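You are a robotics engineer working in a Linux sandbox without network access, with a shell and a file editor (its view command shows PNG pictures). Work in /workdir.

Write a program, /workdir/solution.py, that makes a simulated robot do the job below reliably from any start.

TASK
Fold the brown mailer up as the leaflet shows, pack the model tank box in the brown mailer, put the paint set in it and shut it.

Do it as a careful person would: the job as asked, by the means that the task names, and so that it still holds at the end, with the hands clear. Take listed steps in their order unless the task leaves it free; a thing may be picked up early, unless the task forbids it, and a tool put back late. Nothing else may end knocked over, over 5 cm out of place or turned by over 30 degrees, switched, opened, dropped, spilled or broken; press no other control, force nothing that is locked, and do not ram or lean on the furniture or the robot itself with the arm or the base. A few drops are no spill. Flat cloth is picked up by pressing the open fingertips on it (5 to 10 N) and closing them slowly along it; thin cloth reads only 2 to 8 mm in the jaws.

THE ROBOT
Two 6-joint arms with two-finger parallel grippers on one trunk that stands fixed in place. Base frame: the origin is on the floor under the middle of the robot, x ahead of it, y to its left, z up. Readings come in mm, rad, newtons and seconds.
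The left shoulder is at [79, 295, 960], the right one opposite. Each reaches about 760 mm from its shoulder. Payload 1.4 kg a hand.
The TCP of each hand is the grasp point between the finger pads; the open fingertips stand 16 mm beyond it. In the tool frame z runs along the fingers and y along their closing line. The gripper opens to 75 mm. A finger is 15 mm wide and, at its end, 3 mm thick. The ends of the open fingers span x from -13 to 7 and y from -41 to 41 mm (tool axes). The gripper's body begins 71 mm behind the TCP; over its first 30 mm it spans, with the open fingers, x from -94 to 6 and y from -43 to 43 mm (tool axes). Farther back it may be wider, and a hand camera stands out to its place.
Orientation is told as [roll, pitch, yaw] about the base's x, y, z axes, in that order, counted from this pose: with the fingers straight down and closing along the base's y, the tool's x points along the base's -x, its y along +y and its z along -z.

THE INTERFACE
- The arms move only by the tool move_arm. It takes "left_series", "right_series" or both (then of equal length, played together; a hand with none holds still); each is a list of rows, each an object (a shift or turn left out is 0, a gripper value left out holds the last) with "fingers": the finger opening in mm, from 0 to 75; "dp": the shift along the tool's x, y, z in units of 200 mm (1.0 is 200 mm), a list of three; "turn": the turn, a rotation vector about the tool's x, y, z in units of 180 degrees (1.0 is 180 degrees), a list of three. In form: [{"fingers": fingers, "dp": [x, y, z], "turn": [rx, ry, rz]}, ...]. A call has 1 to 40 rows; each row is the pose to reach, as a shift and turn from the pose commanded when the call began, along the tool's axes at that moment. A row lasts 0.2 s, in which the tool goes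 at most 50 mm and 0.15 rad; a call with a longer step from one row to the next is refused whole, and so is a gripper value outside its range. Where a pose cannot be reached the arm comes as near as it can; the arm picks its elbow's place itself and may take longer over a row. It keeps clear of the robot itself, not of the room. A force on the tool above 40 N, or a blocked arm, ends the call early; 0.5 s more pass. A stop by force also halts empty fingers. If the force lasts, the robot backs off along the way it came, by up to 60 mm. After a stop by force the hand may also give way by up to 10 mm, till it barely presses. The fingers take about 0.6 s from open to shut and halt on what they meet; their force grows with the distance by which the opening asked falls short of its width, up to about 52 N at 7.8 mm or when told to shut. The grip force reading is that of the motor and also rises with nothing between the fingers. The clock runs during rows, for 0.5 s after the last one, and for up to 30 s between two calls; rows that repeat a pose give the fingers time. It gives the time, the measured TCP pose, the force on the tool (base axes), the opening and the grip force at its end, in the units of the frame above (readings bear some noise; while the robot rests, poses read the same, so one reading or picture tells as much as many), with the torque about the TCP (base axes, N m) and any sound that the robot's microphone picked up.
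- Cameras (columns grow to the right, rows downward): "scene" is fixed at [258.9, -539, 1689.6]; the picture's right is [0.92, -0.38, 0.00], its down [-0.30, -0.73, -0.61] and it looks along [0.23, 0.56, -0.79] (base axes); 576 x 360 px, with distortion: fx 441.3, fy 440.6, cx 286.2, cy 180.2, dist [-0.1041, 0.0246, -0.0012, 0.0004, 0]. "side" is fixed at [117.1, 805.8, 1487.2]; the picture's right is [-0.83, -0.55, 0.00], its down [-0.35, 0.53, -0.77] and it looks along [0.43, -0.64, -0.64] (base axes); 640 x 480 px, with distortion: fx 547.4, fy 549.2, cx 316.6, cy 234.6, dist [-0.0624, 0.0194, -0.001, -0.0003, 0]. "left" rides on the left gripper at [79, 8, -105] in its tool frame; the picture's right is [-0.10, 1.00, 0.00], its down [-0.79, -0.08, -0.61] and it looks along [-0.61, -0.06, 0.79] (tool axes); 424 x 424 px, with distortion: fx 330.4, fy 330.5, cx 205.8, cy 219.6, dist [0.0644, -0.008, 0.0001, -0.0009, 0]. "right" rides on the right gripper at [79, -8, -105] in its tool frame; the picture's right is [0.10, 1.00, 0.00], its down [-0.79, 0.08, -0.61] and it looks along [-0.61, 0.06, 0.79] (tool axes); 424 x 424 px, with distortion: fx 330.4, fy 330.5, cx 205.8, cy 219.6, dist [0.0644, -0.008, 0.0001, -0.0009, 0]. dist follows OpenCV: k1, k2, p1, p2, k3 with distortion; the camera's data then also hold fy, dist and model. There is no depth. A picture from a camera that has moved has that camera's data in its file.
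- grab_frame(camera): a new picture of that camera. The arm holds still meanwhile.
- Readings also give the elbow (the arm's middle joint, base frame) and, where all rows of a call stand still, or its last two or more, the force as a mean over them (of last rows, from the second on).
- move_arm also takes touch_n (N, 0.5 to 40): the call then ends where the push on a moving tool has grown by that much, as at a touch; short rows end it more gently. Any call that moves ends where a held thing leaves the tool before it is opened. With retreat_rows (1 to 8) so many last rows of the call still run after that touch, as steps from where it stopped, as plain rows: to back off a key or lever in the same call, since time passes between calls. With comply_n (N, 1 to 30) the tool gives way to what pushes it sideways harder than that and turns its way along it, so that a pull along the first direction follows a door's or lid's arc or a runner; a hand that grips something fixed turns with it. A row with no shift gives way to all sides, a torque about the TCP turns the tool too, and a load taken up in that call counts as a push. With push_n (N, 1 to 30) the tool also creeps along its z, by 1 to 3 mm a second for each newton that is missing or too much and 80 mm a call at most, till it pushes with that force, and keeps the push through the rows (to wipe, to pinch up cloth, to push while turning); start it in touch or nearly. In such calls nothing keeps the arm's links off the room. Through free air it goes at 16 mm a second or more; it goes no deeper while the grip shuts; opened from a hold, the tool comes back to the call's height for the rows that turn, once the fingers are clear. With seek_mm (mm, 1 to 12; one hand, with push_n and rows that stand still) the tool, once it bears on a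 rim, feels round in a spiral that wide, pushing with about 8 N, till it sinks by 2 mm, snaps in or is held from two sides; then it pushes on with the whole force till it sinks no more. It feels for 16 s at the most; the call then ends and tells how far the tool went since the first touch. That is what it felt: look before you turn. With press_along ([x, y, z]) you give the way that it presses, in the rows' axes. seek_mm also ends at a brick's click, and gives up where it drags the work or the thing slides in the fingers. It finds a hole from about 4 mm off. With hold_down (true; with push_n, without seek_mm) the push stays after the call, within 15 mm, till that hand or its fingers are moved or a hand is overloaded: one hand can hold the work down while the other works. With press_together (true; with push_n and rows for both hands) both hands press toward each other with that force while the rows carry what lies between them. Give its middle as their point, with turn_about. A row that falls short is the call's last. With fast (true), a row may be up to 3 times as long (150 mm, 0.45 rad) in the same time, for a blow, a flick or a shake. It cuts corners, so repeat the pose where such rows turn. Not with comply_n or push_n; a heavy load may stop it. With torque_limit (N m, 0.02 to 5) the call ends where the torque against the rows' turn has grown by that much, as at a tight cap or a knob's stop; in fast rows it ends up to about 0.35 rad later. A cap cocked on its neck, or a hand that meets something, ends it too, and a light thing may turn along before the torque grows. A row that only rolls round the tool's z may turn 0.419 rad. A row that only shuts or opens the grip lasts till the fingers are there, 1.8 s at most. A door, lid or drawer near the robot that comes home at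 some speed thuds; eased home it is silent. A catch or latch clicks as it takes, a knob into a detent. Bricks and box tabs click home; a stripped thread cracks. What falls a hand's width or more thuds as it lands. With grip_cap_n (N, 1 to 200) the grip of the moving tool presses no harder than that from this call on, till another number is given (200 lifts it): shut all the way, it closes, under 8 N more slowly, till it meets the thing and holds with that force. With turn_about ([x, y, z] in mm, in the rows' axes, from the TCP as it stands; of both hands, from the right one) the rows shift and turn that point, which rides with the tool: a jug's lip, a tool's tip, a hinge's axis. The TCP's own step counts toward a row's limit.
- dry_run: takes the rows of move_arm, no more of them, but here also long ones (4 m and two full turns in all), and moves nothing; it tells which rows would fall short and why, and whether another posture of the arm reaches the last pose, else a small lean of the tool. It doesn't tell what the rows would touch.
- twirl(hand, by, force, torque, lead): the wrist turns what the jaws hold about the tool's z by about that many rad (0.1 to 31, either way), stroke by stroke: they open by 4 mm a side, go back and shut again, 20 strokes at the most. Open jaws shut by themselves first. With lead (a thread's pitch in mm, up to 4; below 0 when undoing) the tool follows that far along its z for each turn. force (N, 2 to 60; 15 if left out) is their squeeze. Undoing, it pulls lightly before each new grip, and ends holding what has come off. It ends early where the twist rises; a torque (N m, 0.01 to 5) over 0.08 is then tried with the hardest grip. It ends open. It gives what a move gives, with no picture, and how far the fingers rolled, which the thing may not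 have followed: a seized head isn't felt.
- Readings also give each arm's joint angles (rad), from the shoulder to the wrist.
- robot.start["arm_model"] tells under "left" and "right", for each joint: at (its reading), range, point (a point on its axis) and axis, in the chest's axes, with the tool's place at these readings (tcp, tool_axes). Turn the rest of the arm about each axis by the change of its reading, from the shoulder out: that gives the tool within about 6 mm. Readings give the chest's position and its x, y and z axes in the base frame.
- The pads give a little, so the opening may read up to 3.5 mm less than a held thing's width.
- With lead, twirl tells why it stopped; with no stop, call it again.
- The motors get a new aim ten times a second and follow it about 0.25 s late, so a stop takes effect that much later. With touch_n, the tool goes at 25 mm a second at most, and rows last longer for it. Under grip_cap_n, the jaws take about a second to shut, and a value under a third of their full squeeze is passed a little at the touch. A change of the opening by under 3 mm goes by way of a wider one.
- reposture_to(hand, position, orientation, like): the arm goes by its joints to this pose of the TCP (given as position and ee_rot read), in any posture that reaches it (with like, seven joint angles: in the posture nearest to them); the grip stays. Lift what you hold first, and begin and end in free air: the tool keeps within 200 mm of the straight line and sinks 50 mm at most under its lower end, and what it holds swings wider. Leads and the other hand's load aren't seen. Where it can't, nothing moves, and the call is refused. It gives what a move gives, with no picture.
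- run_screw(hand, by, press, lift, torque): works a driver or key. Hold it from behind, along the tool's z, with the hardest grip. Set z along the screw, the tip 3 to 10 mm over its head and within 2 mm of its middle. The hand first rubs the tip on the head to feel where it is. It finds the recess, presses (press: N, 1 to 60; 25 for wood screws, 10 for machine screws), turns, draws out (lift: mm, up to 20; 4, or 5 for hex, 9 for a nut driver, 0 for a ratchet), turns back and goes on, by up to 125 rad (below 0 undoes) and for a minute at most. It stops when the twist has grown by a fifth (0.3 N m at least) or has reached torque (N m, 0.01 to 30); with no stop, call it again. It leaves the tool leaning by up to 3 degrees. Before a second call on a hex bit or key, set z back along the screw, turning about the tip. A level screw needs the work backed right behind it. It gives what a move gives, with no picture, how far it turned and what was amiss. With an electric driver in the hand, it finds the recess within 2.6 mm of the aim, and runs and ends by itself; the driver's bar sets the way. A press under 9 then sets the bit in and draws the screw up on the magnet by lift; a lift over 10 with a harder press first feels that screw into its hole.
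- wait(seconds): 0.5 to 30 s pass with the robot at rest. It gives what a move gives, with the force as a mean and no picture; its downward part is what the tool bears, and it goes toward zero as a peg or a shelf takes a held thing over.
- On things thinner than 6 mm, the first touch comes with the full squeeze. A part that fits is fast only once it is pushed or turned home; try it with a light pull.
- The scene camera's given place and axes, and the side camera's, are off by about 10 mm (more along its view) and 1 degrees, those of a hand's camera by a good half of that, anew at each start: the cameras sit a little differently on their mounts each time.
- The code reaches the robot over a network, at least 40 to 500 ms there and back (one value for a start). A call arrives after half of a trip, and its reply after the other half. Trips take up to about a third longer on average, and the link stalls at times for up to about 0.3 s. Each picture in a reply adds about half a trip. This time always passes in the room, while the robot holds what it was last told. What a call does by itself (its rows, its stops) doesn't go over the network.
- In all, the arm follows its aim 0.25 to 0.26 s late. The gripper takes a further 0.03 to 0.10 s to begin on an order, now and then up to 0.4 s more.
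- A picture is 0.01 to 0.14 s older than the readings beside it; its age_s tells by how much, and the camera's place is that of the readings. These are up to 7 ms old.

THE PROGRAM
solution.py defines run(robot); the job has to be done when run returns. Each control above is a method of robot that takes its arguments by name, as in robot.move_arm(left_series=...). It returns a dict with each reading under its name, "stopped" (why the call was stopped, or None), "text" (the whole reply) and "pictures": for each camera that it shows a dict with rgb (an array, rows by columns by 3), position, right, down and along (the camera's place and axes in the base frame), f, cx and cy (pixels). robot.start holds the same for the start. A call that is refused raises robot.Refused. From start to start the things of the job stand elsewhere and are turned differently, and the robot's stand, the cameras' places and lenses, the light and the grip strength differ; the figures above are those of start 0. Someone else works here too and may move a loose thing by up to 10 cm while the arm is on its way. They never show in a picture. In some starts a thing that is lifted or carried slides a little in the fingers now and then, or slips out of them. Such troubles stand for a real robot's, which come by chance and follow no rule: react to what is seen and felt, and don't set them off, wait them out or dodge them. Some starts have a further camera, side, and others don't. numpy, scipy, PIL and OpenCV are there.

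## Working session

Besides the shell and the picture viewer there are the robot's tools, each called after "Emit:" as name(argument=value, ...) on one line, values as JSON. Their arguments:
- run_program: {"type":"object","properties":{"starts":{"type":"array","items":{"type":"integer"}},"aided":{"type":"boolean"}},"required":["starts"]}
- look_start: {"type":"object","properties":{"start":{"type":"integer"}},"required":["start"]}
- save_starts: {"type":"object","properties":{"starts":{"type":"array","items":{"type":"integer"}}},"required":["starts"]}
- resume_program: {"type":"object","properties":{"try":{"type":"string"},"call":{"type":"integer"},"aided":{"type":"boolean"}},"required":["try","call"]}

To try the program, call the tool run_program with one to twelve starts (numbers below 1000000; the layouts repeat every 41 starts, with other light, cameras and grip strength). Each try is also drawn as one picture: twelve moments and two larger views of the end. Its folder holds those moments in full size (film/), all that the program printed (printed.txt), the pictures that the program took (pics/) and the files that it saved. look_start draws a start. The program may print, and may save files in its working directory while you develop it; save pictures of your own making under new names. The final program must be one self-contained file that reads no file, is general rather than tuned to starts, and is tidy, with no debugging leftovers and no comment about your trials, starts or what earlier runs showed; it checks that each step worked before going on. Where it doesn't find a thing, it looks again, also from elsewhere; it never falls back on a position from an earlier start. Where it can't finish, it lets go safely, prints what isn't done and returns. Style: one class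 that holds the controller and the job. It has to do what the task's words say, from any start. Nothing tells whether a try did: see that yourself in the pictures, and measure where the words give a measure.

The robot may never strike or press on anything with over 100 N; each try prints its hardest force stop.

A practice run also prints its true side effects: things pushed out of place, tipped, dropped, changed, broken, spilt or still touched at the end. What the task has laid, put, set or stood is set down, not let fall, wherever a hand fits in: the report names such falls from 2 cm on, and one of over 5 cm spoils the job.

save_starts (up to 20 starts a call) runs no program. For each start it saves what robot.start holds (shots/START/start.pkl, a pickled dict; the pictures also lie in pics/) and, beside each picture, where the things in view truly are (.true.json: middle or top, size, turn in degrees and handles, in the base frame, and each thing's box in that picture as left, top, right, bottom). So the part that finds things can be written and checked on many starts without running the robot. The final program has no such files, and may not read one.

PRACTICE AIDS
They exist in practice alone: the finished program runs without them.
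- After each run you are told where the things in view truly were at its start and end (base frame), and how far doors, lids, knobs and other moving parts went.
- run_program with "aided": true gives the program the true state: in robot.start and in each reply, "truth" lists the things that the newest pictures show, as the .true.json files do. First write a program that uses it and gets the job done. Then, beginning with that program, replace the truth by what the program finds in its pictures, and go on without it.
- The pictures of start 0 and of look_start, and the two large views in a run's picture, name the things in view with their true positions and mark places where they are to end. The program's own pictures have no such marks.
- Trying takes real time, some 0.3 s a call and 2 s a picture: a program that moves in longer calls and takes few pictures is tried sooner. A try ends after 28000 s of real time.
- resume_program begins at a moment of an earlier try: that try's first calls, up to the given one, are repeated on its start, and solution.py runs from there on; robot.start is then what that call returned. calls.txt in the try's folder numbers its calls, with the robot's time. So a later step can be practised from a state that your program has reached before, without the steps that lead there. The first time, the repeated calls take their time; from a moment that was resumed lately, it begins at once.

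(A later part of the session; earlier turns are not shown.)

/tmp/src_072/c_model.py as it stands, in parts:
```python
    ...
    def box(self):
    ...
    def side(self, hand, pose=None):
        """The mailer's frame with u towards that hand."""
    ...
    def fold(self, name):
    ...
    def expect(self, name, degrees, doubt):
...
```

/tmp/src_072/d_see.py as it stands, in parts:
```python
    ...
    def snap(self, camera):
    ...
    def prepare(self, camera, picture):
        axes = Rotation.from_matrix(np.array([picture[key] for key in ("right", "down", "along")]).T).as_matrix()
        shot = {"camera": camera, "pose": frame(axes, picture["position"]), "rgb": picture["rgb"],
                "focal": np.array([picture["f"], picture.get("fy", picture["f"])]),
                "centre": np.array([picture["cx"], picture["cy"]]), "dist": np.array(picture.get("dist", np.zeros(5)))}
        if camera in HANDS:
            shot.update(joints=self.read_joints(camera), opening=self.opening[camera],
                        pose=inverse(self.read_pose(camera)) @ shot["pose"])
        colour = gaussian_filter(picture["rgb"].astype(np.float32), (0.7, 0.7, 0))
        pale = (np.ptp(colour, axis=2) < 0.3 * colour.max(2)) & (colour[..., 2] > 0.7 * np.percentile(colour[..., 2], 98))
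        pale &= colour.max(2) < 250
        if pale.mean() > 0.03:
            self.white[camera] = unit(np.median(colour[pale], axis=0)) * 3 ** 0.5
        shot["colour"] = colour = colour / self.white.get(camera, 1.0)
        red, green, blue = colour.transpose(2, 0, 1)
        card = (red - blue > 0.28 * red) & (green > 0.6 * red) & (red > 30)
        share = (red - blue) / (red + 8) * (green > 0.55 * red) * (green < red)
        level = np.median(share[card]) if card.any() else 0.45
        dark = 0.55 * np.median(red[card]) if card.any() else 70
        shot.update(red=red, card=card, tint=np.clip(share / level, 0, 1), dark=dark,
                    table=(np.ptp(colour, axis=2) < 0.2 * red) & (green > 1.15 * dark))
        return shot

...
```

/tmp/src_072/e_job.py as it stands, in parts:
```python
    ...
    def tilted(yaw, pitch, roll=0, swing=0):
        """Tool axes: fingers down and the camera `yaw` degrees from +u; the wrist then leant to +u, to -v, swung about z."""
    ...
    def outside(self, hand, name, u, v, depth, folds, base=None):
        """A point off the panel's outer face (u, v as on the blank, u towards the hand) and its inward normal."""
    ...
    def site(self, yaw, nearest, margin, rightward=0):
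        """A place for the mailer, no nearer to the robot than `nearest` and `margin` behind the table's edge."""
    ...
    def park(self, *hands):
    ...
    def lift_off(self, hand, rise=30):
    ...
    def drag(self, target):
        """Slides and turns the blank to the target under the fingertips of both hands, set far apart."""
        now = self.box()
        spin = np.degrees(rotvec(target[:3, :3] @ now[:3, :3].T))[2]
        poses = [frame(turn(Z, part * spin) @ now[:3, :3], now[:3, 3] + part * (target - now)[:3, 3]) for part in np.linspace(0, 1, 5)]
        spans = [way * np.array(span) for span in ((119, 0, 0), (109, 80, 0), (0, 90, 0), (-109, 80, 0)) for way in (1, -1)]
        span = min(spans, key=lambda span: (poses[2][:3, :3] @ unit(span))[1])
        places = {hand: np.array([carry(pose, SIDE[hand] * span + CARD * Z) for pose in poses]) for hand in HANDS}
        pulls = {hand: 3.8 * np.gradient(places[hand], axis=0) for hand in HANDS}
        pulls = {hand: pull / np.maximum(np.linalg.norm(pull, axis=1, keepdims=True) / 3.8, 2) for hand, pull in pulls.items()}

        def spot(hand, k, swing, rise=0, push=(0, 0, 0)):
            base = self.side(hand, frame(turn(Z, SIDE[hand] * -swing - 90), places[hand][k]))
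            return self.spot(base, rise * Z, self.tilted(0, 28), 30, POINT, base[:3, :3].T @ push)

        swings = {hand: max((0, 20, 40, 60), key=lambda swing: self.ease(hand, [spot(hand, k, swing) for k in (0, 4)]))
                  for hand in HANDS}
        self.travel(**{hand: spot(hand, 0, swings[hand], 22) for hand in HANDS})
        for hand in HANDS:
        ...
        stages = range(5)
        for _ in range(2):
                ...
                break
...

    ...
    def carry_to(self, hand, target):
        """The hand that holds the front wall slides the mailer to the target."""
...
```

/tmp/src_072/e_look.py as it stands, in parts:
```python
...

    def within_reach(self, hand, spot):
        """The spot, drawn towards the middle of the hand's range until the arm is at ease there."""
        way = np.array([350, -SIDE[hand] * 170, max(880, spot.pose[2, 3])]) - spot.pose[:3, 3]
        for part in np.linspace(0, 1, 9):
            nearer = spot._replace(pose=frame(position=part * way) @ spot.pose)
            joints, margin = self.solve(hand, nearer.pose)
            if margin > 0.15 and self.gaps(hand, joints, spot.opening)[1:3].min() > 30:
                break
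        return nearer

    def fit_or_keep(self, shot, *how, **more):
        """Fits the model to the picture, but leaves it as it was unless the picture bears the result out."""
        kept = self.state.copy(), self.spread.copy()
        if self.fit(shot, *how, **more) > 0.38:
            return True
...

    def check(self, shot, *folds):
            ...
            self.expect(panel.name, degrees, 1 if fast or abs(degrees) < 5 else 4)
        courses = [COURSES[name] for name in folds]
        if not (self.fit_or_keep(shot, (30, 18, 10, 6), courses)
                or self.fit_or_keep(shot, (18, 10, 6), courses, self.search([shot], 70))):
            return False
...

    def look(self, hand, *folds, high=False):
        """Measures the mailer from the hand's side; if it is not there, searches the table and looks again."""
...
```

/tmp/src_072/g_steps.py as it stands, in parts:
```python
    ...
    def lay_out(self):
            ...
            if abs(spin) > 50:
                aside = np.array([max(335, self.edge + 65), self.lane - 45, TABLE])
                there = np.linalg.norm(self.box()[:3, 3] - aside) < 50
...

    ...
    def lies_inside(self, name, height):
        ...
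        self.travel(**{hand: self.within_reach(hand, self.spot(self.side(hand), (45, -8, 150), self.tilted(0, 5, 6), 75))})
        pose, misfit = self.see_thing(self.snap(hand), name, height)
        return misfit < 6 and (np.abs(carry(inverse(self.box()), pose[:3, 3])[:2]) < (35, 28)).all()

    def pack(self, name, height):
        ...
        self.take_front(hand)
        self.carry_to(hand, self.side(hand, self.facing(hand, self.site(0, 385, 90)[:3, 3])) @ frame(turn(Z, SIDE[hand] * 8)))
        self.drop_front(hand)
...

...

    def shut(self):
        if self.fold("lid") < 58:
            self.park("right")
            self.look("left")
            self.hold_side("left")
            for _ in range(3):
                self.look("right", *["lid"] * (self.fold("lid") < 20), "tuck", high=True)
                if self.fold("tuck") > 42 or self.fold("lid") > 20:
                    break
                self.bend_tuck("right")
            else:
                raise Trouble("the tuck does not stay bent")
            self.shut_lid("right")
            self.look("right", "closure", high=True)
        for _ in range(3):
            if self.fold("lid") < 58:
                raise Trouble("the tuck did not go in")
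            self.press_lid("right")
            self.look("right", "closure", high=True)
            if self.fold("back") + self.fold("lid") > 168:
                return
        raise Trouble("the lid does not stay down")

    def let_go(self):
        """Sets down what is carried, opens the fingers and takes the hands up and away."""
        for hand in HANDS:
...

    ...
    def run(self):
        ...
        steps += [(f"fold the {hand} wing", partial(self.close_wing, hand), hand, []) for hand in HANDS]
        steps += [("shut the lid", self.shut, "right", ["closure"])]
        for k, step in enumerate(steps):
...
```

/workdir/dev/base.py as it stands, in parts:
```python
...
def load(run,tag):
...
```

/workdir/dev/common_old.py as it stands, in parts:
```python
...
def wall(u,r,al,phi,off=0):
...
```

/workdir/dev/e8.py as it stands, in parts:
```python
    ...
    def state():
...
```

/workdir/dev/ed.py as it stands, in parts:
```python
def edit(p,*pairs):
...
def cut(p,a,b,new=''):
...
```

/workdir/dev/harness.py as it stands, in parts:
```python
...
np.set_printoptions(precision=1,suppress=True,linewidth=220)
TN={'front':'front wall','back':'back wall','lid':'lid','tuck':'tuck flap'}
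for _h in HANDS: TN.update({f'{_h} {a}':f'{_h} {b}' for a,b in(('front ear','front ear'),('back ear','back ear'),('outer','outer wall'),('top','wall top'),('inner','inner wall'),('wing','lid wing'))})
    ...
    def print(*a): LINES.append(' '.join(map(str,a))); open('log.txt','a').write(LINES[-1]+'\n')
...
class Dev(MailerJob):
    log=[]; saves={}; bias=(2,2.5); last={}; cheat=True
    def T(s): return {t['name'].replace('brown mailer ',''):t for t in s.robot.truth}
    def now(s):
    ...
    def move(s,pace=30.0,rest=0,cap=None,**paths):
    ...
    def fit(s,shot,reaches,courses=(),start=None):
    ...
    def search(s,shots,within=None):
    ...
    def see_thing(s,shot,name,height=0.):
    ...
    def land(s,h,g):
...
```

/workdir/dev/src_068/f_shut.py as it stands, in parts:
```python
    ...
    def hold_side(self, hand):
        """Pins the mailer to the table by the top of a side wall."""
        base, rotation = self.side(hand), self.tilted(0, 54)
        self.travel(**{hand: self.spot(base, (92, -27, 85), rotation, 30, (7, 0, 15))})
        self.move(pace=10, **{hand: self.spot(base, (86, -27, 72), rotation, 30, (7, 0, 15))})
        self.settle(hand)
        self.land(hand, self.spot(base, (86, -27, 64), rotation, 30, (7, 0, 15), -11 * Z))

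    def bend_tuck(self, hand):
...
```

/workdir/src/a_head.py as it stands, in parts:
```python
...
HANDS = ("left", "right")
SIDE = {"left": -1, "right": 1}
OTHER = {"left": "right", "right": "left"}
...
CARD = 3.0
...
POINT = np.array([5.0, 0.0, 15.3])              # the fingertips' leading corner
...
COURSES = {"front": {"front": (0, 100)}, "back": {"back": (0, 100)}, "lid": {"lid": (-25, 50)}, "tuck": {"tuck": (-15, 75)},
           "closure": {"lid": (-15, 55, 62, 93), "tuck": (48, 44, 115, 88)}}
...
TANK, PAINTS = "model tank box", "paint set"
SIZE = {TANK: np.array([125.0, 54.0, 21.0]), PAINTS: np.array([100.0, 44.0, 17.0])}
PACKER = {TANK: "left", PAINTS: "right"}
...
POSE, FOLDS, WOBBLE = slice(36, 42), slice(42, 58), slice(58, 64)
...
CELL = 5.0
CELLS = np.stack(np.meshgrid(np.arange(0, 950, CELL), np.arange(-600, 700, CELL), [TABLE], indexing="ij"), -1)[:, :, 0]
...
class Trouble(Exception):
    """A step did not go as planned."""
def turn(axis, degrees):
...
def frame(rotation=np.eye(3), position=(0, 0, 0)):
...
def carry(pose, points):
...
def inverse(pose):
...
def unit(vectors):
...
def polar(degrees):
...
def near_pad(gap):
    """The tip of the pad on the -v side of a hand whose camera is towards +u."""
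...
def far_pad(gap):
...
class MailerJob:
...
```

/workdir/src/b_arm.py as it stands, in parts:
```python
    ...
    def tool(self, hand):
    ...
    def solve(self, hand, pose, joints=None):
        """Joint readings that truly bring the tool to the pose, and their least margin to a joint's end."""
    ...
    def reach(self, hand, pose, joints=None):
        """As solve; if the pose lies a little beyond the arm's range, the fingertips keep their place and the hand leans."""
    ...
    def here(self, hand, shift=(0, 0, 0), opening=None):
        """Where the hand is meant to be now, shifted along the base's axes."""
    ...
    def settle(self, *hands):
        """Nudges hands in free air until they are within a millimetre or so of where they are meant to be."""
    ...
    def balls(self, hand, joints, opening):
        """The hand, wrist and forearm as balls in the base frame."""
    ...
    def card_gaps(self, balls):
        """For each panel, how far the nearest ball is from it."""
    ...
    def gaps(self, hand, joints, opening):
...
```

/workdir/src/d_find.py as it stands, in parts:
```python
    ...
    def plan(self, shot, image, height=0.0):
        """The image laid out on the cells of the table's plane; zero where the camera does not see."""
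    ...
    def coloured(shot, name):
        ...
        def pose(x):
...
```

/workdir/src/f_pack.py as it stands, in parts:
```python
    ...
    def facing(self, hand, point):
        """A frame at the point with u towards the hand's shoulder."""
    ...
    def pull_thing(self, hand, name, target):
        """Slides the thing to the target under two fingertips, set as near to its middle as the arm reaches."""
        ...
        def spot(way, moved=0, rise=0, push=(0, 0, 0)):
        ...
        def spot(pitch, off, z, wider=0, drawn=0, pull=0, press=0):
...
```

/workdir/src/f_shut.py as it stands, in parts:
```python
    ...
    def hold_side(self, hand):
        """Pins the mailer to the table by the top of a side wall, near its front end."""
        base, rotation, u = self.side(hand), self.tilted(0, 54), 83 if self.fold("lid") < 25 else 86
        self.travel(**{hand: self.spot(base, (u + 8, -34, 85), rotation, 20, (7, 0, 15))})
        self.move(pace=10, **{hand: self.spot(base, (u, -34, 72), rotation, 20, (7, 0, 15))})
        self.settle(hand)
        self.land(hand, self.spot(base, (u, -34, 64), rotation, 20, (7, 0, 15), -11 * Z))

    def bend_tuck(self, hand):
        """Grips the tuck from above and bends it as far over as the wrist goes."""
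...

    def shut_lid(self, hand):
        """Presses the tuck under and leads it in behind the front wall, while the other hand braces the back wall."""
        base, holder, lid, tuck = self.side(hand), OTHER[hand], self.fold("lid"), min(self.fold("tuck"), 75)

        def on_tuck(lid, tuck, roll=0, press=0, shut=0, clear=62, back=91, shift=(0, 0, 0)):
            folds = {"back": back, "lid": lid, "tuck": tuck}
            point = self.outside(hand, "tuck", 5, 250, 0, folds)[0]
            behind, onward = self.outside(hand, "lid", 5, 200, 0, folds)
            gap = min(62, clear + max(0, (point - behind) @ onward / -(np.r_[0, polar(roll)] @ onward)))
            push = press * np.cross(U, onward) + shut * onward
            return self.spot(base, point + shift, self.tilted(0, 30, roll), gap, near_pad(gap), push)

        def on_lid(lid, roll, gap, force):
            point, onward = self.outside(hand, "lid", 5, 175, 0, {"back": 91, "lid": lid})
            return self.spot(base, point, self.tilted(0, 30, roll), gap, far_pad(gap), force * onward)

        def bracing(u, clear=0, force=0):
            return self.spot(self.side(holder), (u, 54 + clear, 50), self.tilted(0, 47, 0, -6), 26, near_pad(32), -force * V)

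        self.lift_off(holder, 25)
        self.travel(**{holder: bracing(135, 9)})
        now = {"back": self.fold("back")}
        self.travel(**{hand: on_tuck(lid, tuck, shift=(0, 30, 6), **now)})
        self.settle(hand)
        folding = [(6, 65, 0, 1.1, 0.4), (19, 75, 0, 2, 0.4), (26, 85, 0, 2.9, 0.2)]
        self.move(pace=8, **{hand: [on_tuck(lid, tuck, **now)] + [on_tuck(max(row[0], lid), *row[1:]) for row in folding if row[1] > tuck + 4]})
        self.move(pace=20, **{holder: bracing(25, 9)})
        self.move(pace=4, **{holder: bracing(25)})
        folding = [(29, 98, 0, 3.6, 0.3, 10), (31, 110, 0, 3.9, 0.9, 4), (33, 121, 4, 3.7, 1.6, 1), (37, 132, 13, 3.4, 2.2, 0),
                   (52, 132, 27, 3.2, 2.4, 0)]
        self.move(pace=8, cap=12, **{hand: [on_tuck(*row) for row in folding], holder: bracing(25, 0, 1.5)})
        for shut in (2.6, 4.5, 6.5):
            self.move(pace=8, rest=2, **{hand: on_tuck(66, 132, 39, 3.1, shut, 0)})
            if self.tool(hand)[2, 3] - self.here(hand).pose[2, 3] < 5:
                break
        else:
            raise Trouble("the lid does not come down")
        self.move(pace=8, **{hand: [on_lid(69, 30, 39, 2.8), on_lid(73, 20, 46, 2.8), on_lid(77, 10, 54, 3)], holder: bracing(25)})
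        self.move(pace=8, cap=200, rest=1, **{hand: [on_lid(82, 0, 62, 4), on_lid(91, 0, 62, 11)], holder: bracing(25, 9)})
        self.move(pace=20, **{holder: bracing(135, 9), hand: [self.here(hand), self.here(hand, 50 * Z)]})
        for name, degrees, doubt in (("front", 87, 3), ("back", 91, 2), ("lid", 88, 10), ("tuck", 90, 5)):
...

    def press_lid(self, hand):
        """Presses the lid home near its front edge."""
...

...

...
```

View /tmp/m.png

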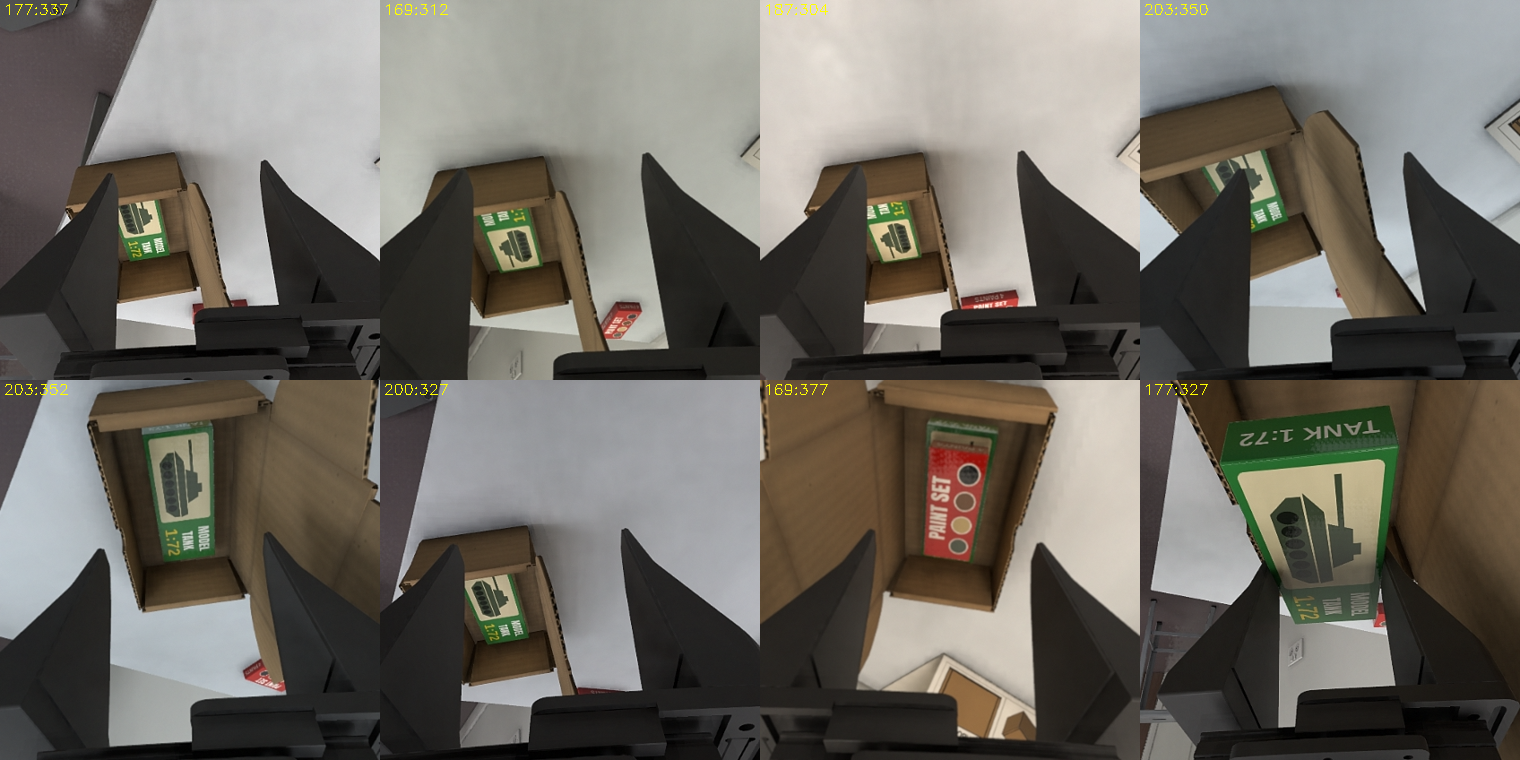

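```bash
cd /workdir; cat > /tmp/fp.py <<'E'
import sys; sys.path.insert(0,'/workdir/dev'); from base import *
np.set_printoptions(precision=0,suppress=True,linewidth=250)
def at(run,tag,n):
    d0=glob.glob('/workdir/runs/'+run)[0]
    L,am=pickle.load(open(d0+'/log.pkl','rb')); S=pickle.load(open(d0+'/saves.pkl','rb'))
    rb=Rb(); rb.start=dict(Rb.start,arm_model=am); d=MailerJob(rb); d.__dict__.update(pickle.loads(S[tag][1]))
    l=min(L,key=lambda l:abs(l['n']-n)); d.state=l['state'].copy(); d.things=dict(l['things']); d.joints=dict(l['joints']); d.opening=dict(l['opening']); d.read_joints=lambda h:d.joints[h]
    return d
if __name__=='__main__':
    d=at('078_start164','pack the paint set',438)
    print(d.box()[:3,3],np.degrees(d.state[POSE][2]),d.things[PAINTS][:3,3],np.degrees(np.arctan2(*d.things[PAINTS][1::-1,0])),d.lane,d.edge)
    def travel(**g):
        for h,goal in g.items():
            j=d.reach(h,goal.pose); b=d.balls(h,j,goal.opening); cg=d.card_gaps(b)
            print(h,'goal',goal.pose[:3,3],np.degrees(j),d.gaps(h,j,goal.opening),d.panels[cg.argmin()].name,'start',np.degrees(d.joints[h]),d.gaps(h,d.joints[h],75))
            raise SystemExit
    d.travel=travel
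    for p in (22,10,28,40):
        base=d.facing('right',d.things[PAINTS][:3,3])
        for off in (0,20,40):
            s=d.spot(base,(off,0,17),d.tilted(0,p),14,POINT); j,m=d.solve('right',s.pose); print(p,off,round(m,2),np.degrees(j),d.gaps('right',j,14))
    d.pull_thing('right',PAINTS,np.array([580,-133,750.]))
E
python /tmp/fp.py; python dev/pic.py 3 450 '078*164:367' '078*164:408' '078*164:406'; ls runs/078_start164/film
```

```text
[387. -28. 750.] -131.66989775833764 [671. -86. 750.] -2.7930629858624654 -27.329954015156584 277.5
22 0 -1.0 [18. 89.  3. 68. 91.  2.] [ 10.  18.   4. 335.]
22 20 -1.0 [18. 88.  4. 68. 91.  2.] [ 12.  20.   4. 335.]
22 40 -1.0 [18. 87.  6. 67. 91.  2.] [ 14.  22.   5. 334.]
10 0 -1.0 [18. 90.  1. 81. 91.  2.] [  5.  17.  42. 335.]
10 20 -1.0 [18. 90.  2. 81. 91.  2.] [  6.  18.  43. 335.]
10 40 -1.0 [18. 89.  3. 81. 91.  2.] [  8.  19.  44. 334.]
28 0 -1.0 [18. 89.  5. 61. 91.  2.] [ 13.  18.  -2. 336.]
28 20 -1.0 [18. 88.  6. 60. 91.  2.] [ 15.  20.  -2. 336.]
28 40 -0.04 [18. 79. 24. 51. 91.  2.] [ 16.  37.  -1. 335.]
40 0 0.23 [18. 73. 40. 29. 91.  2.] [ 16.  38.  -1. 339.]
40 20 0.49 [18. 66. 55. 22. 91.  2.] [ 16.  45.  -1. 338.]
40 40 0.68 [18. 60. 66. 16. 91.  2.] [ 16.  36.  -1. 338.]
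right goal [606. -90. 798.] [ 14.  52.  86.   9.  88. 106.] [ 26.  14.  21. 312.] left wing start [18. 58. 41. 63. 91.  2.] [113.  42. 116. 324.]
00_0s.png
01_42s.png
02_66s.png
03_102s.png
04_153s.png
05_193s.png
06_275s.png
07_346s.png
08_481s.png
09_666s.png
10_742s.png
11_827s.png
```

```bash
cd /workdir; cp -r src /tmp/src_078; cat > /tmp/e1.py <<'E'
import sys; sys.path.insert(0,'/workdir/dev'); from ed import *
edit('d_see.py',("level = np.median(share[card]) if card.any() else 0.45","level = max(np.median(share[card]), 0.2) if card.any() else 0.45"))
edit('e_job.py',("""        spans = [way * np.array(span) for span in ((119, 0, 0), (109, 80, 0), (0, 90, 0), (-109, 80, 0)) for way in (1, -1)]
        span = min(spans, key=lambda span: (poses[2][:3, :3] @ unit(span))[1])
        places = {hand: np.array([carry(pose, SIDE[hand] * span + CARD * Z) for pose in poses]) for hand in HANDS}
""","""        for ahead in (0, 15, 30, 45, 60):
            spans = {hand: poses[2][:3, :3].T @ (ahead, -SIDE[hand] * np.sqrt(100 ** 2 - ahead ** 2), CARD) for hand in HANDS}
            places = {hand: np.array([carry(pose, spans[hand]) for pose in poses]) for hand in HANDS}
            if min(place[:, 0].min() for place in places.values()) > self.edge + 30:
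                break
"""),("under the fingertips of both hands, set far apart.","under the fingertips of both hands, set far apart but over the table."))
edit('g_steps.py',("max(335, self.edge + 65), self.lane - 45","max(335, self.edge + 80), self.lane - 45"),
("""        pose, misfit = self.see_thing(self.snap(hand), name, height)
        return misfit < 6 and (np.abs(carry(inverse(self.box()), pose[:3, 3])[:2]) < (35, 28)).all()
""","""        shot, size = self.snap(hand), SIZE[name]
        floor = (np.abs(carry(inverse(self.box()), CELLS)[..., :2]) < (80, 48)).all(-1)
        return self.plan(shot, self.coloured(shot, name), height + size[2])[floor].sum() * CELL ** 2 > 0.12 * size[0] * size[1]

    def packing_site(self, hand, name):
        \"\"\"The mailer's pose for packing: its side towards the hand, and its lid clear of the arm that reaches for the thing.\"\"\"
        place, shoulder = self.site(0, 385, 90)[:3, 3], self.arms[hand]["points"][0]
        if name in self.things:
            passing = np.interp(place[0], *np.c_[shoulder, self.things[name][:3, 3]][:2])
            place[1] += SIDE[hand] * np.clip(215 - SIDE[hand] * (place[1] - passing), 0, 70)
        return self.side(hand, self.facing(hand, place)) @ frame(turn(Z, SIDE[hand] * 8))
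"""),
("self.carry_to(hand, self.side(hand, self.facing(hand, self.site(0, 385, 90)[:3, 3])) @ frame(turn(Z, SIDE[hand] * 8)))","self.carry_to(hand, self.packing_site(hand, name))"))
cut('e_look.py',"    def within_reach","    def fit_or_keep",'''    def within_reach(self, hand, spot):
        """The spot, raised or drawn towards the middle of the hand's range until the arm is at ease there."""
        way = np.array([350, -SIDE[hand] * 170, max(880, spot.pose[2, 3])]) - spot.pose[:3, 3]
        best = (-np.inf, spot)
        for shift in [part * way + rise * Z for rise in (0, 45) for part in np.linspace(0, 1, 9)]:
            nearer = spot._replace(pose=frame(position=shift) @ spot.pose)
            joints, margin = self.solve(hand, nearer.pose)
            ease = min(300 * (margin - 0.15), self.gaps(hand, joints, spot.opening)[1:3].min() - 30)
            if ease > 0:
                return nearer
            best = max(best, (ease, nearer), key=lambda option: option[0])
        return best[1]

''')
E
cat dev/ed.py; python /tmp/e1.py; cat dev/mock.py
```

```text
def edit(p,*pairs):
    p='/workdir/'+('' if '/' in p else 'src/')+p; s=open(p).read()
    for a,b in pairs:
        assert a in s,(p,a); s=s.replace(a,b)
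    open(p,'w').write(s)
def cut(p,a,b,new=''):
    p='/workdir/'+('' if '/' in p else 'src/')+p; s=open(p).read(); i=s.index(a); j=s.index(b,i) if b else len(s); open(p,'w').write(s[:i]+new+s[j:])
"offline dry run of solution.py with perfect arms: prints margins per call"
import sys,pickle,numpy as np,traceback
G={}; exec(compile(open('/workdir/solution.py').read().replace('MOCK=False','MOCK=True'),'solution.py','exec'),G); globals().update({k:v for k,v in G.items() if not k.startswith('__')})
class Rb:
    class Refused(Exception): pass
    start=pickle.load(open('/workdir/shots/6/start.pkl','rb'))
def play(s,tracks,cap=None):
    N=len(next(iter(tracks.values()))); best={}; rep=[]
    for k in range(N):
        for h,t in tracks.items(): s.joints[h],s.opening[h],s.wrench[h]=t[k]
        for h in tracks if k%3==0 or k==N-1 else ():
            q=s.joints[h]; b=s.balls(h,q,s.opening[h]); g=s.gaps(h,q,s.opening[h]); e=s.arms[h]['range']; m=np.degrees(np.minimum(q-e[:,0],e[:,1]-q)); cg=s.card_gaps(b); nf=len(s.hull(h,0))-27
            B=best.setdefault(h,dict(j=np.full(6,999.),g=np.full(4,999.),c=np.full(17,999.),cb=np.full(17,999.),t=999))
            B['j']=np.minimum(B['j'],m); B['g']=np.minimum(B['g'],g); B['c']=np.minimum(B['c'],cg); B['cb']=np.minimum(B['cb'],s.card_gaps(b[nf:])); B['t']=min(B['t'],(b[nf:,2]-b[nf:,3]).min()-750)
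    f=[x for x in traceback.extract_stack() if x.filename=='solution.py' and x.name not in('move','travel','grip','run','park','leave','land','lift_off')][-1]
    for h,B in best.items():
        j=B['j'].argmin(); nm=lambda c,t:','.join(f"{short(s.panels[i].name)}:{c[i]:.0f}" for i in np.argsort(c)[:4] if c[i]<t)
        print(f"{f.name}:{f.lineno} {h[0]} n{N} J{JOINTS[j]+1}:{B['j'][j]:.0f}",f"room{B['g'][2]:.0f}"*int(B['g'][2]<40),f"ARM{B['g'][3]:.0f}"*int(B['g'][3]<40),f"bodytable{B['t']:.0f}"*int(B['t']<25),'fing',nm(B['c'],6),'| BODY '+nm(B['cb'],14) if B['cb'].min()<14 else '')
    s.reading=dict(s.reading); s.rows=getattr(s,'rows',0)+N+4
    for h in HANDS: s.reading[h+'_opening']=max(3,s.opening[h])+8*(s.opening[h] in(45,35)); s.reading[h+'_grip_force']=50
Dev.play=play; Dev.anchor=lambda s,h:None; Dev.settle=lambda s,*h:None; Dev.read_joints=lambda s,h:s.joints[h] if hasattr(s,'joints') and h in s.joints else MailerJob.read_joints(s,h)
if __name__=='__main__':
    Dev.snap=lambda s,c:{'camera':c}; Dev.fit=lambda s,*a,**k:1; Dev.learn_fingertips=lambda s,*a:None; Dev.table_edge=lambda s,a:CFG[3]
    Dev.search=lambda s,sh,w=None:s.box() if w else frame(turn(Z,CFG[2]),(*CFG[:2],750))
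    def see(s,sh,n,h=0):
        c=CFG[4+(n==PAINTS)]; return (s.box() if h else s.things.get(n,frame(turn(Z,c[2]),(*c[:2],750)))),1
    Dev.see_thing=see; Dev.fit_block=lambda s,sh,n,p,f:(p,1); rs=Dev.roll_side
    def roll(s,h): rs(s,h); s.clicked.add(h)
    Dev.roll_side=roll
    G['run'](Rb())
```

```bash
cd /workdir; cat > /tmp/e2.py <<'E'
import sys; sys.path.insert(0,'/workdir/dev'); from ed import *
cut('f_shut.py',"    def shut_lid","    def press_lid",'''    def shut_lid(self, hand):
        """Presses the tuck under and leads it in behind the front wall, while the other hand braces the back wall.

        An upright lid's stiff crease bears the pressing; a lid that has sprung up is taken down, and up again with its tuck folded.
        """
        base, holder, lid, tuck = self.side(hand), OTHER[hand], self.fold("lid"), min(self.fold("tuck"), 75)

        def on_tuck(lid, tuck, roll=0, press=0, shut=0, clear=62, along=250, back=91, shift=(0, 0, 0)):
            folds = {"back": back, "lid": lid, "tuck": tuck}
            point = self.outside(hand, "tuck", 5, along, 0, folds)[0]
            behind, onward = self.outside(hand, "lid", 5, 200, 0, folds)
            gap = min(62, clear + max(0, (point - behind) @ onward / -(np.r_[0, polar(roll)] @ onward)))
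            push = press * np.cross(U, onward) + shut * onward
            return self.spot(base, point + shift, self.tilted(0, 30, roll), gap, near_pad(gap), push)

        def on_lid(lid, roll, gap, force):
            point, onward = self.outside(hand, "lid", 5, 175, 0, {"back": 91, "lid": lid})
            return self.spot(base, point, self.tilted(0, 30, roll), gap, far_pad(gap), force * onward)

        def bracing(u, clear=0, force=0):
            return self.spot(self.side(holder), (u, 54 + clear, 50), self.tilted(0, 47, 0, -6), 26, near_pad(32), -force * V)

        if lid < 30:
            approach, leaning = (0, 30, 6), [(6, 65, 0, 1.1, 0.4), (19, 75, 0, 2, 0.4), (26, 85, 0, 2.9, 0.2)]
            folding = [(29, 98, 0, 3.6, 0.3, 10), (31, 110, 0, 3.9, 0.9, 4), (33, 121, 4, 3.7, 1.6, 1), (37, 132, 13, 3.4, 2.2, 0),
                       (52, 132, 27, 3.2, 2.4, 0)]
        else:
            approach, leaning = (0, 0, 22), []
            folding = [(62, 46, 10, 0.7, 0.2), (72, 55, 25, 1.3, 0.3), (76, 70, 35, 2.4, 0), (72, 85, 35, 3.2, -0.7),
                       (60, 97, 28, 3.4, -1.2), (48, 108, 22, 3.5, -1.5, 10), (43, 120, 20, 3.5, -1, 3), (43, 132, 20, 3, 0, 0),
                       (52, 132, 27, 2.5, 0.5, 0)]
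        self.travel(**{holder: bracing(135, 9)})
        first = partial(on_tuck, lid, tuck, along=254, back=self.fold("back"))
        self.travel(**{hand: first(shift=approach)})
        self.settle(hand)
        self.move(pace=8, **{hand: [first()] + [on_tuck(max(row[0], lid), *row[1:], along=254) for row in leaning if row[1] > tuck + 4]})
        self.move(pace=20, **{holder: bracing(25, 9)})
        self.move(pace=4, **{holder: bracing(25)})
        self.move(pace=8, cap=12, **{hand: [on_tuck(*row) for row in folding], holder: bracing(25, 0, 1.5)})
        for shut in (2.6, 4.5, 6.5):
            self.move(pace=8, rest=2, **{hand: on_tuck(66, 132, 39, 3.1, shut, 0)})
            if self.tool(hand)[2, 3] - self.here(hand).pose[2, 3] < 5:
                break
        self.move(pace=8, **{hand: [on_lid(69, 30, 39, 2.8), on_lid(73, 20, 46, 2.8), on_lid(77, 10, 54, 3)], holder: bracing(25)})
        self.move(pace=8, cap=200, rest=1, **{hand: [on_lid(82, 0, 62, 4), on_lid(91, 0, 62, 11)], holder: bracing(25, 9)})
        self.move(pace=20, **{holder: bracing(135, 9), hand: [self.here(hand), self.here(hand, 50 * Z)]})
        for name, degrees, doubt in (("front", 87, 3), ("back", 91, 2), ("lid", 88, 10), ("tuck", 90, 5)):
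            self.expect(name, degrees, doubt)

''')
cut('g_steps.py',"    def shut(self)","    def let_go",'''    def shut(self):
        if self.fold("lid") < 30:
            self.park("right")
            self.look("left")
            self.hold_side("left")
            for _ in range(3):
                self.look("right", "lid", "tuck", high=True)
                if self.fold("tuck") > 42:
                    break
                self.bend_tuck("right")
            else:
                raise Trouble("the tuck does not stay bent")
            self.lift_off("left", 25)
        for _ in range(4):
            down = self.fold("lid") > 58
            if down:
                self.press_lid("right")
            else:
                self.shut_lid("right")
            self.look("right", "closure", high=True)
            if down and self.fold("back") + self.fold("lid") > 168:
                return
        raise Trouble("the lid does not stay down")

''')
edit('f_shut.py',("""        base, rotation, u = self.side(hand), self.tilted(0, 54), 83 if self.fold("lid") < 25 else 86
        self.travel(**{hand: self.spot(base, (u + 8, -34, 85), rotation, 20, (7, 0, 15))})
        self.move(pace=10, **{hand: self.spot(base, (u, -34, 72), rotation, 20, (7, 0, 15))})
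        self.settle(hand)
        self.land(hand, self.spot(base, (u, -34, 64), rotation, 20, (7, 0, 15), -11 * Z))
""","""        base, rotation = self.side(hand), self.tilted(0, 54)
        self.travel(**{hand: self.spot(base, (91, -34, 85), rotation, 20, (7, 0, 15))})
        self.move(pace=10, **{hand: self.spot(base, (83, -34, 72), rotation, 20, (7, 0, 15))})
        self.settle(hand)
        self.land(hand, self.spot(base, (83, -34, 64), rotation, 20, (7, 0, 15), -11 * Z))
"""))
E
python /tmp/e2.py; cat > /tmp/cl.py <<'E'
"closure pictures: how do hypotheses score"
import sys; sys.path.insert(0,'/workdir/dev'); from base import *
import time
TN={'lid':'lid','tuck':'tuck flap','back':'back wall'}
def shots(run):
    d0=glob.glob('/workdir/runs/'+run)[0]
    L,am=pickle.load(open(d0+'/log.pkl','rb')); S=pickle.load(open(d0+'/saves.pkl','rb'))
    if 'shut the lid' not in S: return
    rb=Rb(); rb.start=dict(Rb.start,arm_model=am); d=MailerJob(rb); d.__dict__.update(pickle.loads(S['shut the lid'][1])); last=None
    for l in L:
        T={t['name'].replace('brown mailer ',''):t for t in l['truth']}
        if l['n']>S['shut the lid'][0] and l['camera']=='right' and 'look' in l['where'] and T.get('lid',{}).get('now',0)>35 and abs(np.degrees(l['state'][FOLDS][2])-88)<.1:
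            sh=d.prepare('right',dict(rgb=l['shot']['rgb'],right=U,down=V,along=Z,position=(0,0,0),f=1,cx=0,cy=0)); sh.update(l['shot'])
            yield d,l,sh,T
if __name__=='__main__':
  for run in sorted(glob.glob('/workdir/runs/07[23458]_*'))+sorted(glob.glob('/workdir/runs/067_*')):
    run=run.split('/')[-1]
    try: G_=list(shots(run))
    except Exception as e: print(run,repr(e)[:50]); continue
    for d,l,sh,T in G_:
        o=f"{run} {l['n']} true {T['lid']['now']:.0f}/{T.get('tuck flap',{}).get('now',0):.0f}"
        m=T['brown mailer']; P=frame(turn(Z,m['yaw']),m['centre'])
        for hyp in ((88,90),(52,42)):
          for srch in (0,1):
            d.state=l['state'].copy(); d.spread=l['spread'].copy(); d.known=np.degrees(d.state[FOLDS]); d.place(d.box(),8)
            d.expect('lid',hyp[0],4); d.expect('tuck',hyp[1],4)
            q=d.fit(sh,(18,10,6) if srch else (30,18,10,6),[COURSES['closure']],d.search([sh],70) if srch else None)
            e=np.linalg.norm(d.box()[:2,3]-P[:2,3]-l['bias'])
            o+=f" | q{100*q:.0f} {d.fold('lid'):.0f}/{d.fold('tuck'):.0f} e{e:.0f}"
        print(o,flush=True)
E
python /tmp/cl.py
```

```text
072_start124 447 true 50/41 | q77 51/42 e12 | q77 51/42 e12 | q81 50/41 e4 | q81 50/41 e4
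072_start124 477 true 52/39 | q73 53/40 e13 | q73 53/40 e13 | q77 52/39 e5 | q77 52/39 e5
072_start124 510 true 53/39 | q77 54/40 e12 | q79 54/40 e11 | q81 53/39 e5 | q81 53/39 e5
072_start124 543 true 53/39 | q75 55/40 e12 | q77 54/40 e10 | q80 53/39 e4 | q80 53/39 e4
072_start125 499 true 51/41 | q42 55/59 e17 | q0 72/108 e40 | q80 50/42 e5 | q79 52/42 e9
072_start125 531 true 52/39 | q50 55/58 e13 | q6 69/111 e32 | q79 52/40 e3 | q79 52/40 e3
072_start125 564 true 53/39 | q78 55/40 e11 | q7 66/109 e36 | q78 53/39 e4 | q78 54/40 e10
072_start125 596 true 54/39 | q76 55/40 e11 | q8 69/110 e32 | q79 53/38 e3 | q79 55/39 e9
072_start126 492 true 51/43 | q34 56/60 e20 | q2 75/106 e44 | q79 50/44 e3 | q79 50/44 e3
072_start126 496 true 51/43 | q74 53/47 e9 | q45 55/52 e11 | q82 49/46 e1 | q82 49/46 e1
072_start126 529 true 52/43 | q48 55/63 e11 | q8 69/111 e33 | q77 52/43 e2 | q77 52/43 e2
072_start126 562 true 53/43 | q48 56/64 e11 | q6 70/111 e36 | q77 52/44 e2 | q77 52/44 e2
072_start126 594 true 53/43 | q49 56/59 e14 | q7 73/108 e38 | q78 52/44 e3 | q78 52/44 e3
072_start127 469 true 50/43 | q30 57/64 e26 | q10 75/99 e61 | q81 50/44 e6 | q79 52/44 e12
072_start127 501 true 52/43 | q50 55/61 e16 | q11 80/97 e62 | q79 52/43 e6 | q79 52/43 e6
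072_start127 533 true 53/43 | q76 54/45 e14 | q10 79/100 e60 | q80 52/44 e6 | q80 52/44 e6
072_start127 565 true 53/43 | q53 56/62 e17 | q9 56/86 e33 | q79 53/43 e7 | q79 53/43 e7
072_start130 447 true 51/44 | q52 54/54 e15 | q32 56/56 e20 | q80 51/45 e8 | q84 49/46 e3
072_start130 451 true 51/44 | q11 71/104 e30 | q11 70/105 e35 | q18 60/107 e21 | q70 52/44 e7
072_start130 455 true 51/44 | q2 91/87 e28 | q-2 92/88 e33 | q12 92/89 e19 | q1 91/87 e28
072_start130 465 true 51/44 | q2 91/87 e31 | q2 91/87 e31 | q11 91/90 e23 | q2 91/87 e31
072_start130 469 true 51/44 | q-19 91/91 e59 | q-27 89/90 e82 | q-17 91/89 e57 | q-38 96/88 e59
072_start130 473 true 51/44 | q-15 89/92 e100 | q-15 89/92 e100 | q-67 84/94 e129 | q-36 91/88 e131
072_start130 483 true 51/44 | q-14 89/90 e101 | q-16 89/90 e100 | q-67 84/94 e129 | q-36 91/90 e128
072_start130 487 true 51/44 | q2 79/97 e93 | q-0 81/97 e97 | q-6 76/98 e85 | q-6 69/108 e76
072_start130 491 true 51/44 | q-7 83/98 e97 | q-8 85/95 e98 | q-9 79/99 e95 | q-14 97/88 e92
072_start130 501 true 51/44 | q-2 83/95 e103 | q-2 84/95 e106 | q-8 79/102 e95 | q-15 94/88 e91
072_start130 505 true 51/44 | q-4 86/94 e104 | q-4 85/94 e104 | q-18 85/94 e101 | q-20 93/88 e93
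072_start130 509 true 51/44 | q-5 85/95 e103 | q-3 86/94 e106 | q-25 86/94 e111 | q-21 94/88 e92
072_start131 476 true 44/52 | q39 93/89 e7 | q39 93/89 e6 | q83 44/52 e4 | q83 44/52 e4
072_start131 507 true 52/41 | q40 56/56 e23 | q54 54/52 e18 | q79 51/41 e4 | q77 53/41 e10
072_start131 540 true 52/42 | q74 54/43 e11 | q74 54/43 e11 | q78 52/42 e4 | q78 52/42 e4
072_start131 573 true 53/41 | q54 56/53 e15 | q63 54/51 e10 | q75 53/42 e3 | q75 53/42 e3
072_start132 464 true 51/44 | q69 52/46 e16 | q61 53/47 e19 | q76 50/45 e4 | q76 50/45 e4
072_start132 497 true 53/44 | q56 55/53 e16 | q54 55/54 e16 | q75 51/44 e4 | q75 51/44 e4
072_start132 530 true 53/44 | q76 54/45 e12 | q13 61/109 e24 | q78 52/44 e5 | q78 52/44 e5
072_start132 561 true 53/44 | q68 54/45 e11 | q54 56/43 e13 | q68 52/44 e4 | q67 52/44 e3
072_start133 454 true 50/39 | q45 54/62 e13 | q6 75/111 e51 | q76 52/40 e10 | q73 52/41 e12
072_start133 458 true 50/39 | q47 90/91 e1 | q47 90/90 e1 | q48 90/90 e2 | q47 90/90 e1
072_start135 472 true 51/38 | q46 55/58 e20 | q59 53/40 e25 | q78 50/38 e7 | q78 50/38 e7
072_start135 506 true 52/38 | q46 56/59 e20 | q6 80/96 e63 | q76 52/39 e7 | q76 52/39 e7
072_start135 537 true 53/38 | q46 57/61 e21 | q48 56/60 e21 | q74 52/38 e7 | q74 54/39 e16
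072_start135 568 true 53/38 | q72 55/43 e19 | q61 56/45 e26 | q77 53/38 e8 | q77 53/38 e8
072_start138 451 true 50/40 | q46 54/54 e24 | q42 54/54 e25 | q81 51/41 e14 | q78 51/41 e16
072_start138 485 true 52/40 | q54 55/54 e17 | q51 55/53 e20 | q79 51/43 e7 | q79 51/43 e7
072_start138 516 true 53/40 | q77 54/42 e15 | q67 55/45 e21 | q78 52/41 e8 | q78 52/41 e8
072_start138 549 true 53/40 | q76 54/42 e15 | q61 55/51 e19 | q78 53/41 e8 | q78 53/41 e8
072_start139 504 true 50/44 | q73 52/45 e16 | q72 52/45 e16 | q80 50/45 e5 | q80 50/45 e5
072_start139 536 true 52/44 | q56 55/55 e14 | q42 56/57 e19 | q79 51/46 e3 | q80 53/45 e9
072_start139 568 true 53/44 | q53 55/57 e14 | q40 57/59 e19 | q78 52/46 e4 | q78 52/46 e4
072_start139 601 true 53/44 | q79 54/45 e11 | q64 55/51 e16 | q80 53/45 e4 | q80 53/45 e4
072_start142 475 true 51/42 | q47 55/61 e14 | q11 75/99 e57 | q80 51/42 e4 | q78 52/42 e10
072_start142 508 true 53/40 | q75 54/42 e14 | q7 69/111 e39 | q78 52/40 e4 | q78 54/41 e12
072_start142 539 true 53/40 | q77 55/41 e12 | q62 56/48 e18 | q78 53/41 e4 | q78 53/41 e4
072_start142 570 true 54/40 | q75 55/41 e12 | q9 63/111 e25 | q79 53/39 e4 | q79 53/39 e4
078_start169 488 true 79/99 | q89 79/97 e3 | q89 79/97 e3 | q89 79/97 e3 | q89 79/97 e3
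078_start177 626 true 91/88 | q74 90/90 e2 | q73 90/90 e2 | q74 90/90 e2 | q74 90/90 e2
078_start178 498 true 81/97 | q87 82/94 e4 | q88 82/94 e4 | q88 82/94 e4 | q88 82/94 e4
078_start182 499 true 90/90 | q86 89/88 e3 | q86 89/88 e3 | q86 89/88 e3 | q63 90/86 e4
078_start185 514 true 80/98 | q90 80/97 e3 | q90 80/97 e3 | q90 80/97 e3 | q90 80/97 e3
078_start187 469 true 79/98 | q90 80/100 e2 | q91 80/99 e2 | q90 80/100 e2 | q90 80/100 e2
078_start190 476 true 80/98 | q90 80/94 e5 | q90 80/94 e5 | q89 80/95 e5 | q90 80/94 e5
078_start200 517 true 91/88 | q80 92/89 e3 | q79 92/89 e3 | q80 85/91 e6 | q81 93/88 e2
078_start202 561 true 52/41 | q38 56/91 e14 | q23 59/84 e22 | q76 52/40 e7 | q76 52/40 e7
078_start202 565 true 52/41 | q-43 87/93 e101 | q-15 75/106 e101 | q-64 95/88 e144 | q-70 93/88 e131
078_start202 569 true 52/41 | q-25 83/96 e107 | q-15 69/110 e107 | q-26 82/94 e106 | q-11 62/114 e64
078_start202 581 true 52/41 | q-28 83/95 e111 | q-8 70/107 e106 | q-28 82/96 e109 | q-18 63/114 e66
078_start202 585 true 52/41 | q43 91/89 e10 | q31 90/87 e17 | q82 51/44 e7 | q82 50/44 e7
078_start202 635 true 53/41 | q-21 85/92 e87 | q-12 80/97 e83 | q-22 73/101 e57 | q-24 71/111 e53
078_start202 639 true 53/41 | q68 54/41 e12 | q69 54/41 e12 | q68 51/43 e8 | q68 51/43 e8
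078_start203 503 true 80/98 | q90 79/97 e2 | q90 79/97 e2 | q90 79/97 e2 | q90 79/97 e2
067_start73 FileNotFoundError(2, 'No such file or directory')
```

```bash
cd /workdir; cat > /tmp/e3.py <<'E'
import sys; sys.path.insert(0,'/workdir/dev'); from ed import *
edit('f_shut.py',("self.here(hand, 50 * Z)]})\n        for name, degrees, doubt in ((\"front\", 87, 3), (\"back\", 91, 2), (\"lid\", 88, 10), (\"tuck\", 90, 5)):",
"self.here(hand, 90 * Z)]})\n        # Until a picture shows otherwise, the lid is taken to have sprung up.\n        for name, degrees, doubt in ((\"front\", 87, 3), (\"back\", 91, 2), (\"lid\", 52, 10), (\"tuck\", 42, 10)):"))
edit('e_look.py',("def fit_or_keep(self, shot, *how, **more):","def fit_or_keep(self, shot, *how, least=0.38, **more):"),("**more) > 0.38:","**more) > least:"),
("""        courses = [COURSES[name] for name in folds]
        if not (self.fit_or_keep(shot, (30, 18, 10, 6), courses)
                or self.fit_or_keep(shot, (18, 10, 6), courses, self.search([shot], 70))):""",
"""        courses, least = [COURSES[name] for name in folds], 0.52 if "closure" in folds else 0.38
        if not (self.fit_or_keep(shot, (30, 18, 10, 6), courses, least=least)
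                or self.fit_or_keep(shot, (18, 10, 6), courses, self.search([shot], 70), least=least)):"""))
edit('dev/mock.py',("    Dev.roll_side=roll\n","""    Dev.roll_side=roll; Dev.lies_inside=lambda s,n,h:(s.travel(**{PACKER[n]: s.within_reach(PACKER[n], s.spot(s.side(PACKER[n]), (45, -8, 150), s.tilted(0, 5, 6), 75))}),True)[1]
    sl=Dev.shut_lid
    def shut_lid(s,h):
        again=s.fold('lid')>30; sl(s,h)
        if again: s.expect('lid',88,1); s.expect('tuck',90,1)
    Dev.shut_lid=shut_lid
"""))
E
python /tmp/e3.py; python dev/mk.py t1; python dev/mock.py > /tmp/mock.txt 2>&1; sed -n '/== shut the lid/,$p' /tmp/mock.txt | cut -c1-150; grep -E "Could|drag" /tmp/mock.txt | cut -c1-150
```

```text
== shut the lid 0
shut:1797 r n6 J5:22    fing  
look:1255 l n12 J5:33    fing  
hold_side:1478 l n8 J6:35    fing  
hold_side:1479 l n2 J6:35    fing  
hold_side:1481 l n3 J6:36    fing li:-3,lt:-2,lfe:-0,lo:1 
hold_side:1481 l n6 J6:36    fing li:-3,lt:-2,lfe:-0,lo:1 
look:1255 r n5 J5:25    fing  
bend_tuck:1492 r n6 J5:36    fing  
bend_tuck:1493 r n4 J5:42    fing  
bend_tuck:1495 r n4 J5:49    fing tuck:-2 
bend_tuck:1499 r n17 J5:15    fing tuck:-6,lid:-3 | BODY rw:11
bend_tuck:1500 r n5 J5:21    fing tuck:-3,lid:-1 
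bend_tuck:1501 r n3 J4:27    fing  
bend_tuck:1502 r n2 J4:26    fing  
look:1255 r n13 J4:28    fing  
shut:1807 l n5 J6:36    fing li:-3,lt:-2,lfe:-0,lo:1 
shut_lid:1536 l n11 J6:36 room15   fing  
shut_lid:1538 r n9 J5:28    fing  
shut_lid:1540 r n15 J5:30    fing tuck:-5,lid:1 
shut_lid:1541 l n6 J6:42 room17 ARM20  fing lw:-16,tuck:-14,lid:-12,li:5 | BODY lw:-16,tuck:-14,lid:-12
shut_lid:1542 l n3 J6:46 room31 ARM17  fing lw:-16,tuck:-15,lid:-12,back:-3 | BODY lw:-16,tuck:-15,lid:-12
shut_lid:1543 r n10 J4:46  ARM15  fing tuck:-11 | BODY tuck:-3
shut_lid:1543 l n10 J6:46 room36 ARM15  fing lw:-16,tuck:-14,lid:-12,back:-3 | BODY lw:-16,tuck:-14,lid:-12
shut_lid:1545 r n5 J4:37 room33   fing  
shut_lid:1548 r n6 J4:39  ARM37  fing front:1 
shut_lid:1548 l n6 J6:46 room36 ARM37  fing lw:-16,tuck:-14,lid:-12,back:-3 | BODY lw:-16,tuck:-14,lid:-12
shut_lid:1549 r n5 J4:56  ARM31  fing tuck:4 | BODY tuck:4
shut_lid:1549 l n5 J6:46 room29 ARM31  fing tuck:-16,lw:-16,lid:-12,back:1 | BODY tuck:-16,lw:-16,lid:-12
shut_lid:1550 l n11 J6:42 room15   fing tuck:-14,lw:-11,lid:-10,back:6 | BODY tuck:-14,lw:-11,lid:-10
shut_lid:1550 r n11 J5:51    fing tuck:0 | BODY tuck:4
look:1255 r n6 J5:35    fing  
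shut_lid:1536 l n2 J6:42 room15   fing  
shut_lid:1538 r n6 J5:39    fing  
shut_lid:1540 r n3 J5:54    fing tuck:-0 
shut_lid:1541 l n6 J6:42 room17   fing lw:5,li:5 
shut_lid:1542 l n3 J6:46 room31 ARM33  fing back:-2,lid:-2 
shut_lid:1543 r n20 J4:37 room36 ARM37  fing tuck:-5,lid:-5,front:5 
shut_lid:1543 l n20 J6:46 room36 ARM37  fing back:-2,lid:-2 
shut_lid:1545 r n5 J4:37 room33   fing tuck:-10,lid:-5 | BODY tuck:3
shut_lid:1548 r n6 J4:39  ARM37  fing tuck:-11,lid:-5,front:1 | BODY tuck:7
shut_lid:1548 l n6 J6:46 room36 ARM37  fing back:-2,lid:-2 
shut_lid:1549 r n5 J4:56  ARM31  fing tuck:-8,lid:-5 | BODY rw:10
shut_lid:1549 l n5 J6:46 room29 ARM31  fing lid:2,back:2 
shut_lid:1550 l n11 J6:42 room15   fing  
shut_lid:1550 r n11 J5:51    fing tuck:-8,lid:-5 | BODY rw:10
look:1255 r n6 J5:35    fing  
press_lid:1563 r n8 J5:37    fing  
press_lid:1564 r n5 J5:54    fing lid:-3 
press_lid:1565 r n3 J5:58    fing lid:-1 
press_lid:1566 r n7 J5:48    fing lid:-1 
look:1255 r n7 J5:35    fing  
let_go:1825 l n2 J6:42 room15   fing  
let_go:1826 l n3 J6:42 room14   fing  
let_go:1829 l n4 J6:42 room21   fing  
let_go:1825 r n2 J5:35    fing  
let_go:1826 r n3 J5:35    fing  
let_go:1834 l n8 J5:22    fing  
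let_go:1834 r n5 J5:22    fing  
The mailer is folded, packed and shut.
drag:957 l n8 J5:29    fing  
drag:957 r n8 J5:28    fing  
drag:959 l n5 J4:54    fing lo:-1,base:1 
drag:959 l n5 J4:54    fing lo:-1,base:1 
drag:959 r n5 J4:53    fing ro:-1,base:1 
drag:959 r n5 J4:53    fing ro:-1,base:1 
drag:962 l n6 J4:54    fing lo:-1,lbe:-1,back:-1,base:-0 
drag:962 r n6 J4:53    fing ro:-1,base:1 
drag:967 l n6 J7:59    fing lo:-1,lbe:-1,back:-1,base:0 
drag:967 r n6 J7:54    fing ro:-1,base:3 
```

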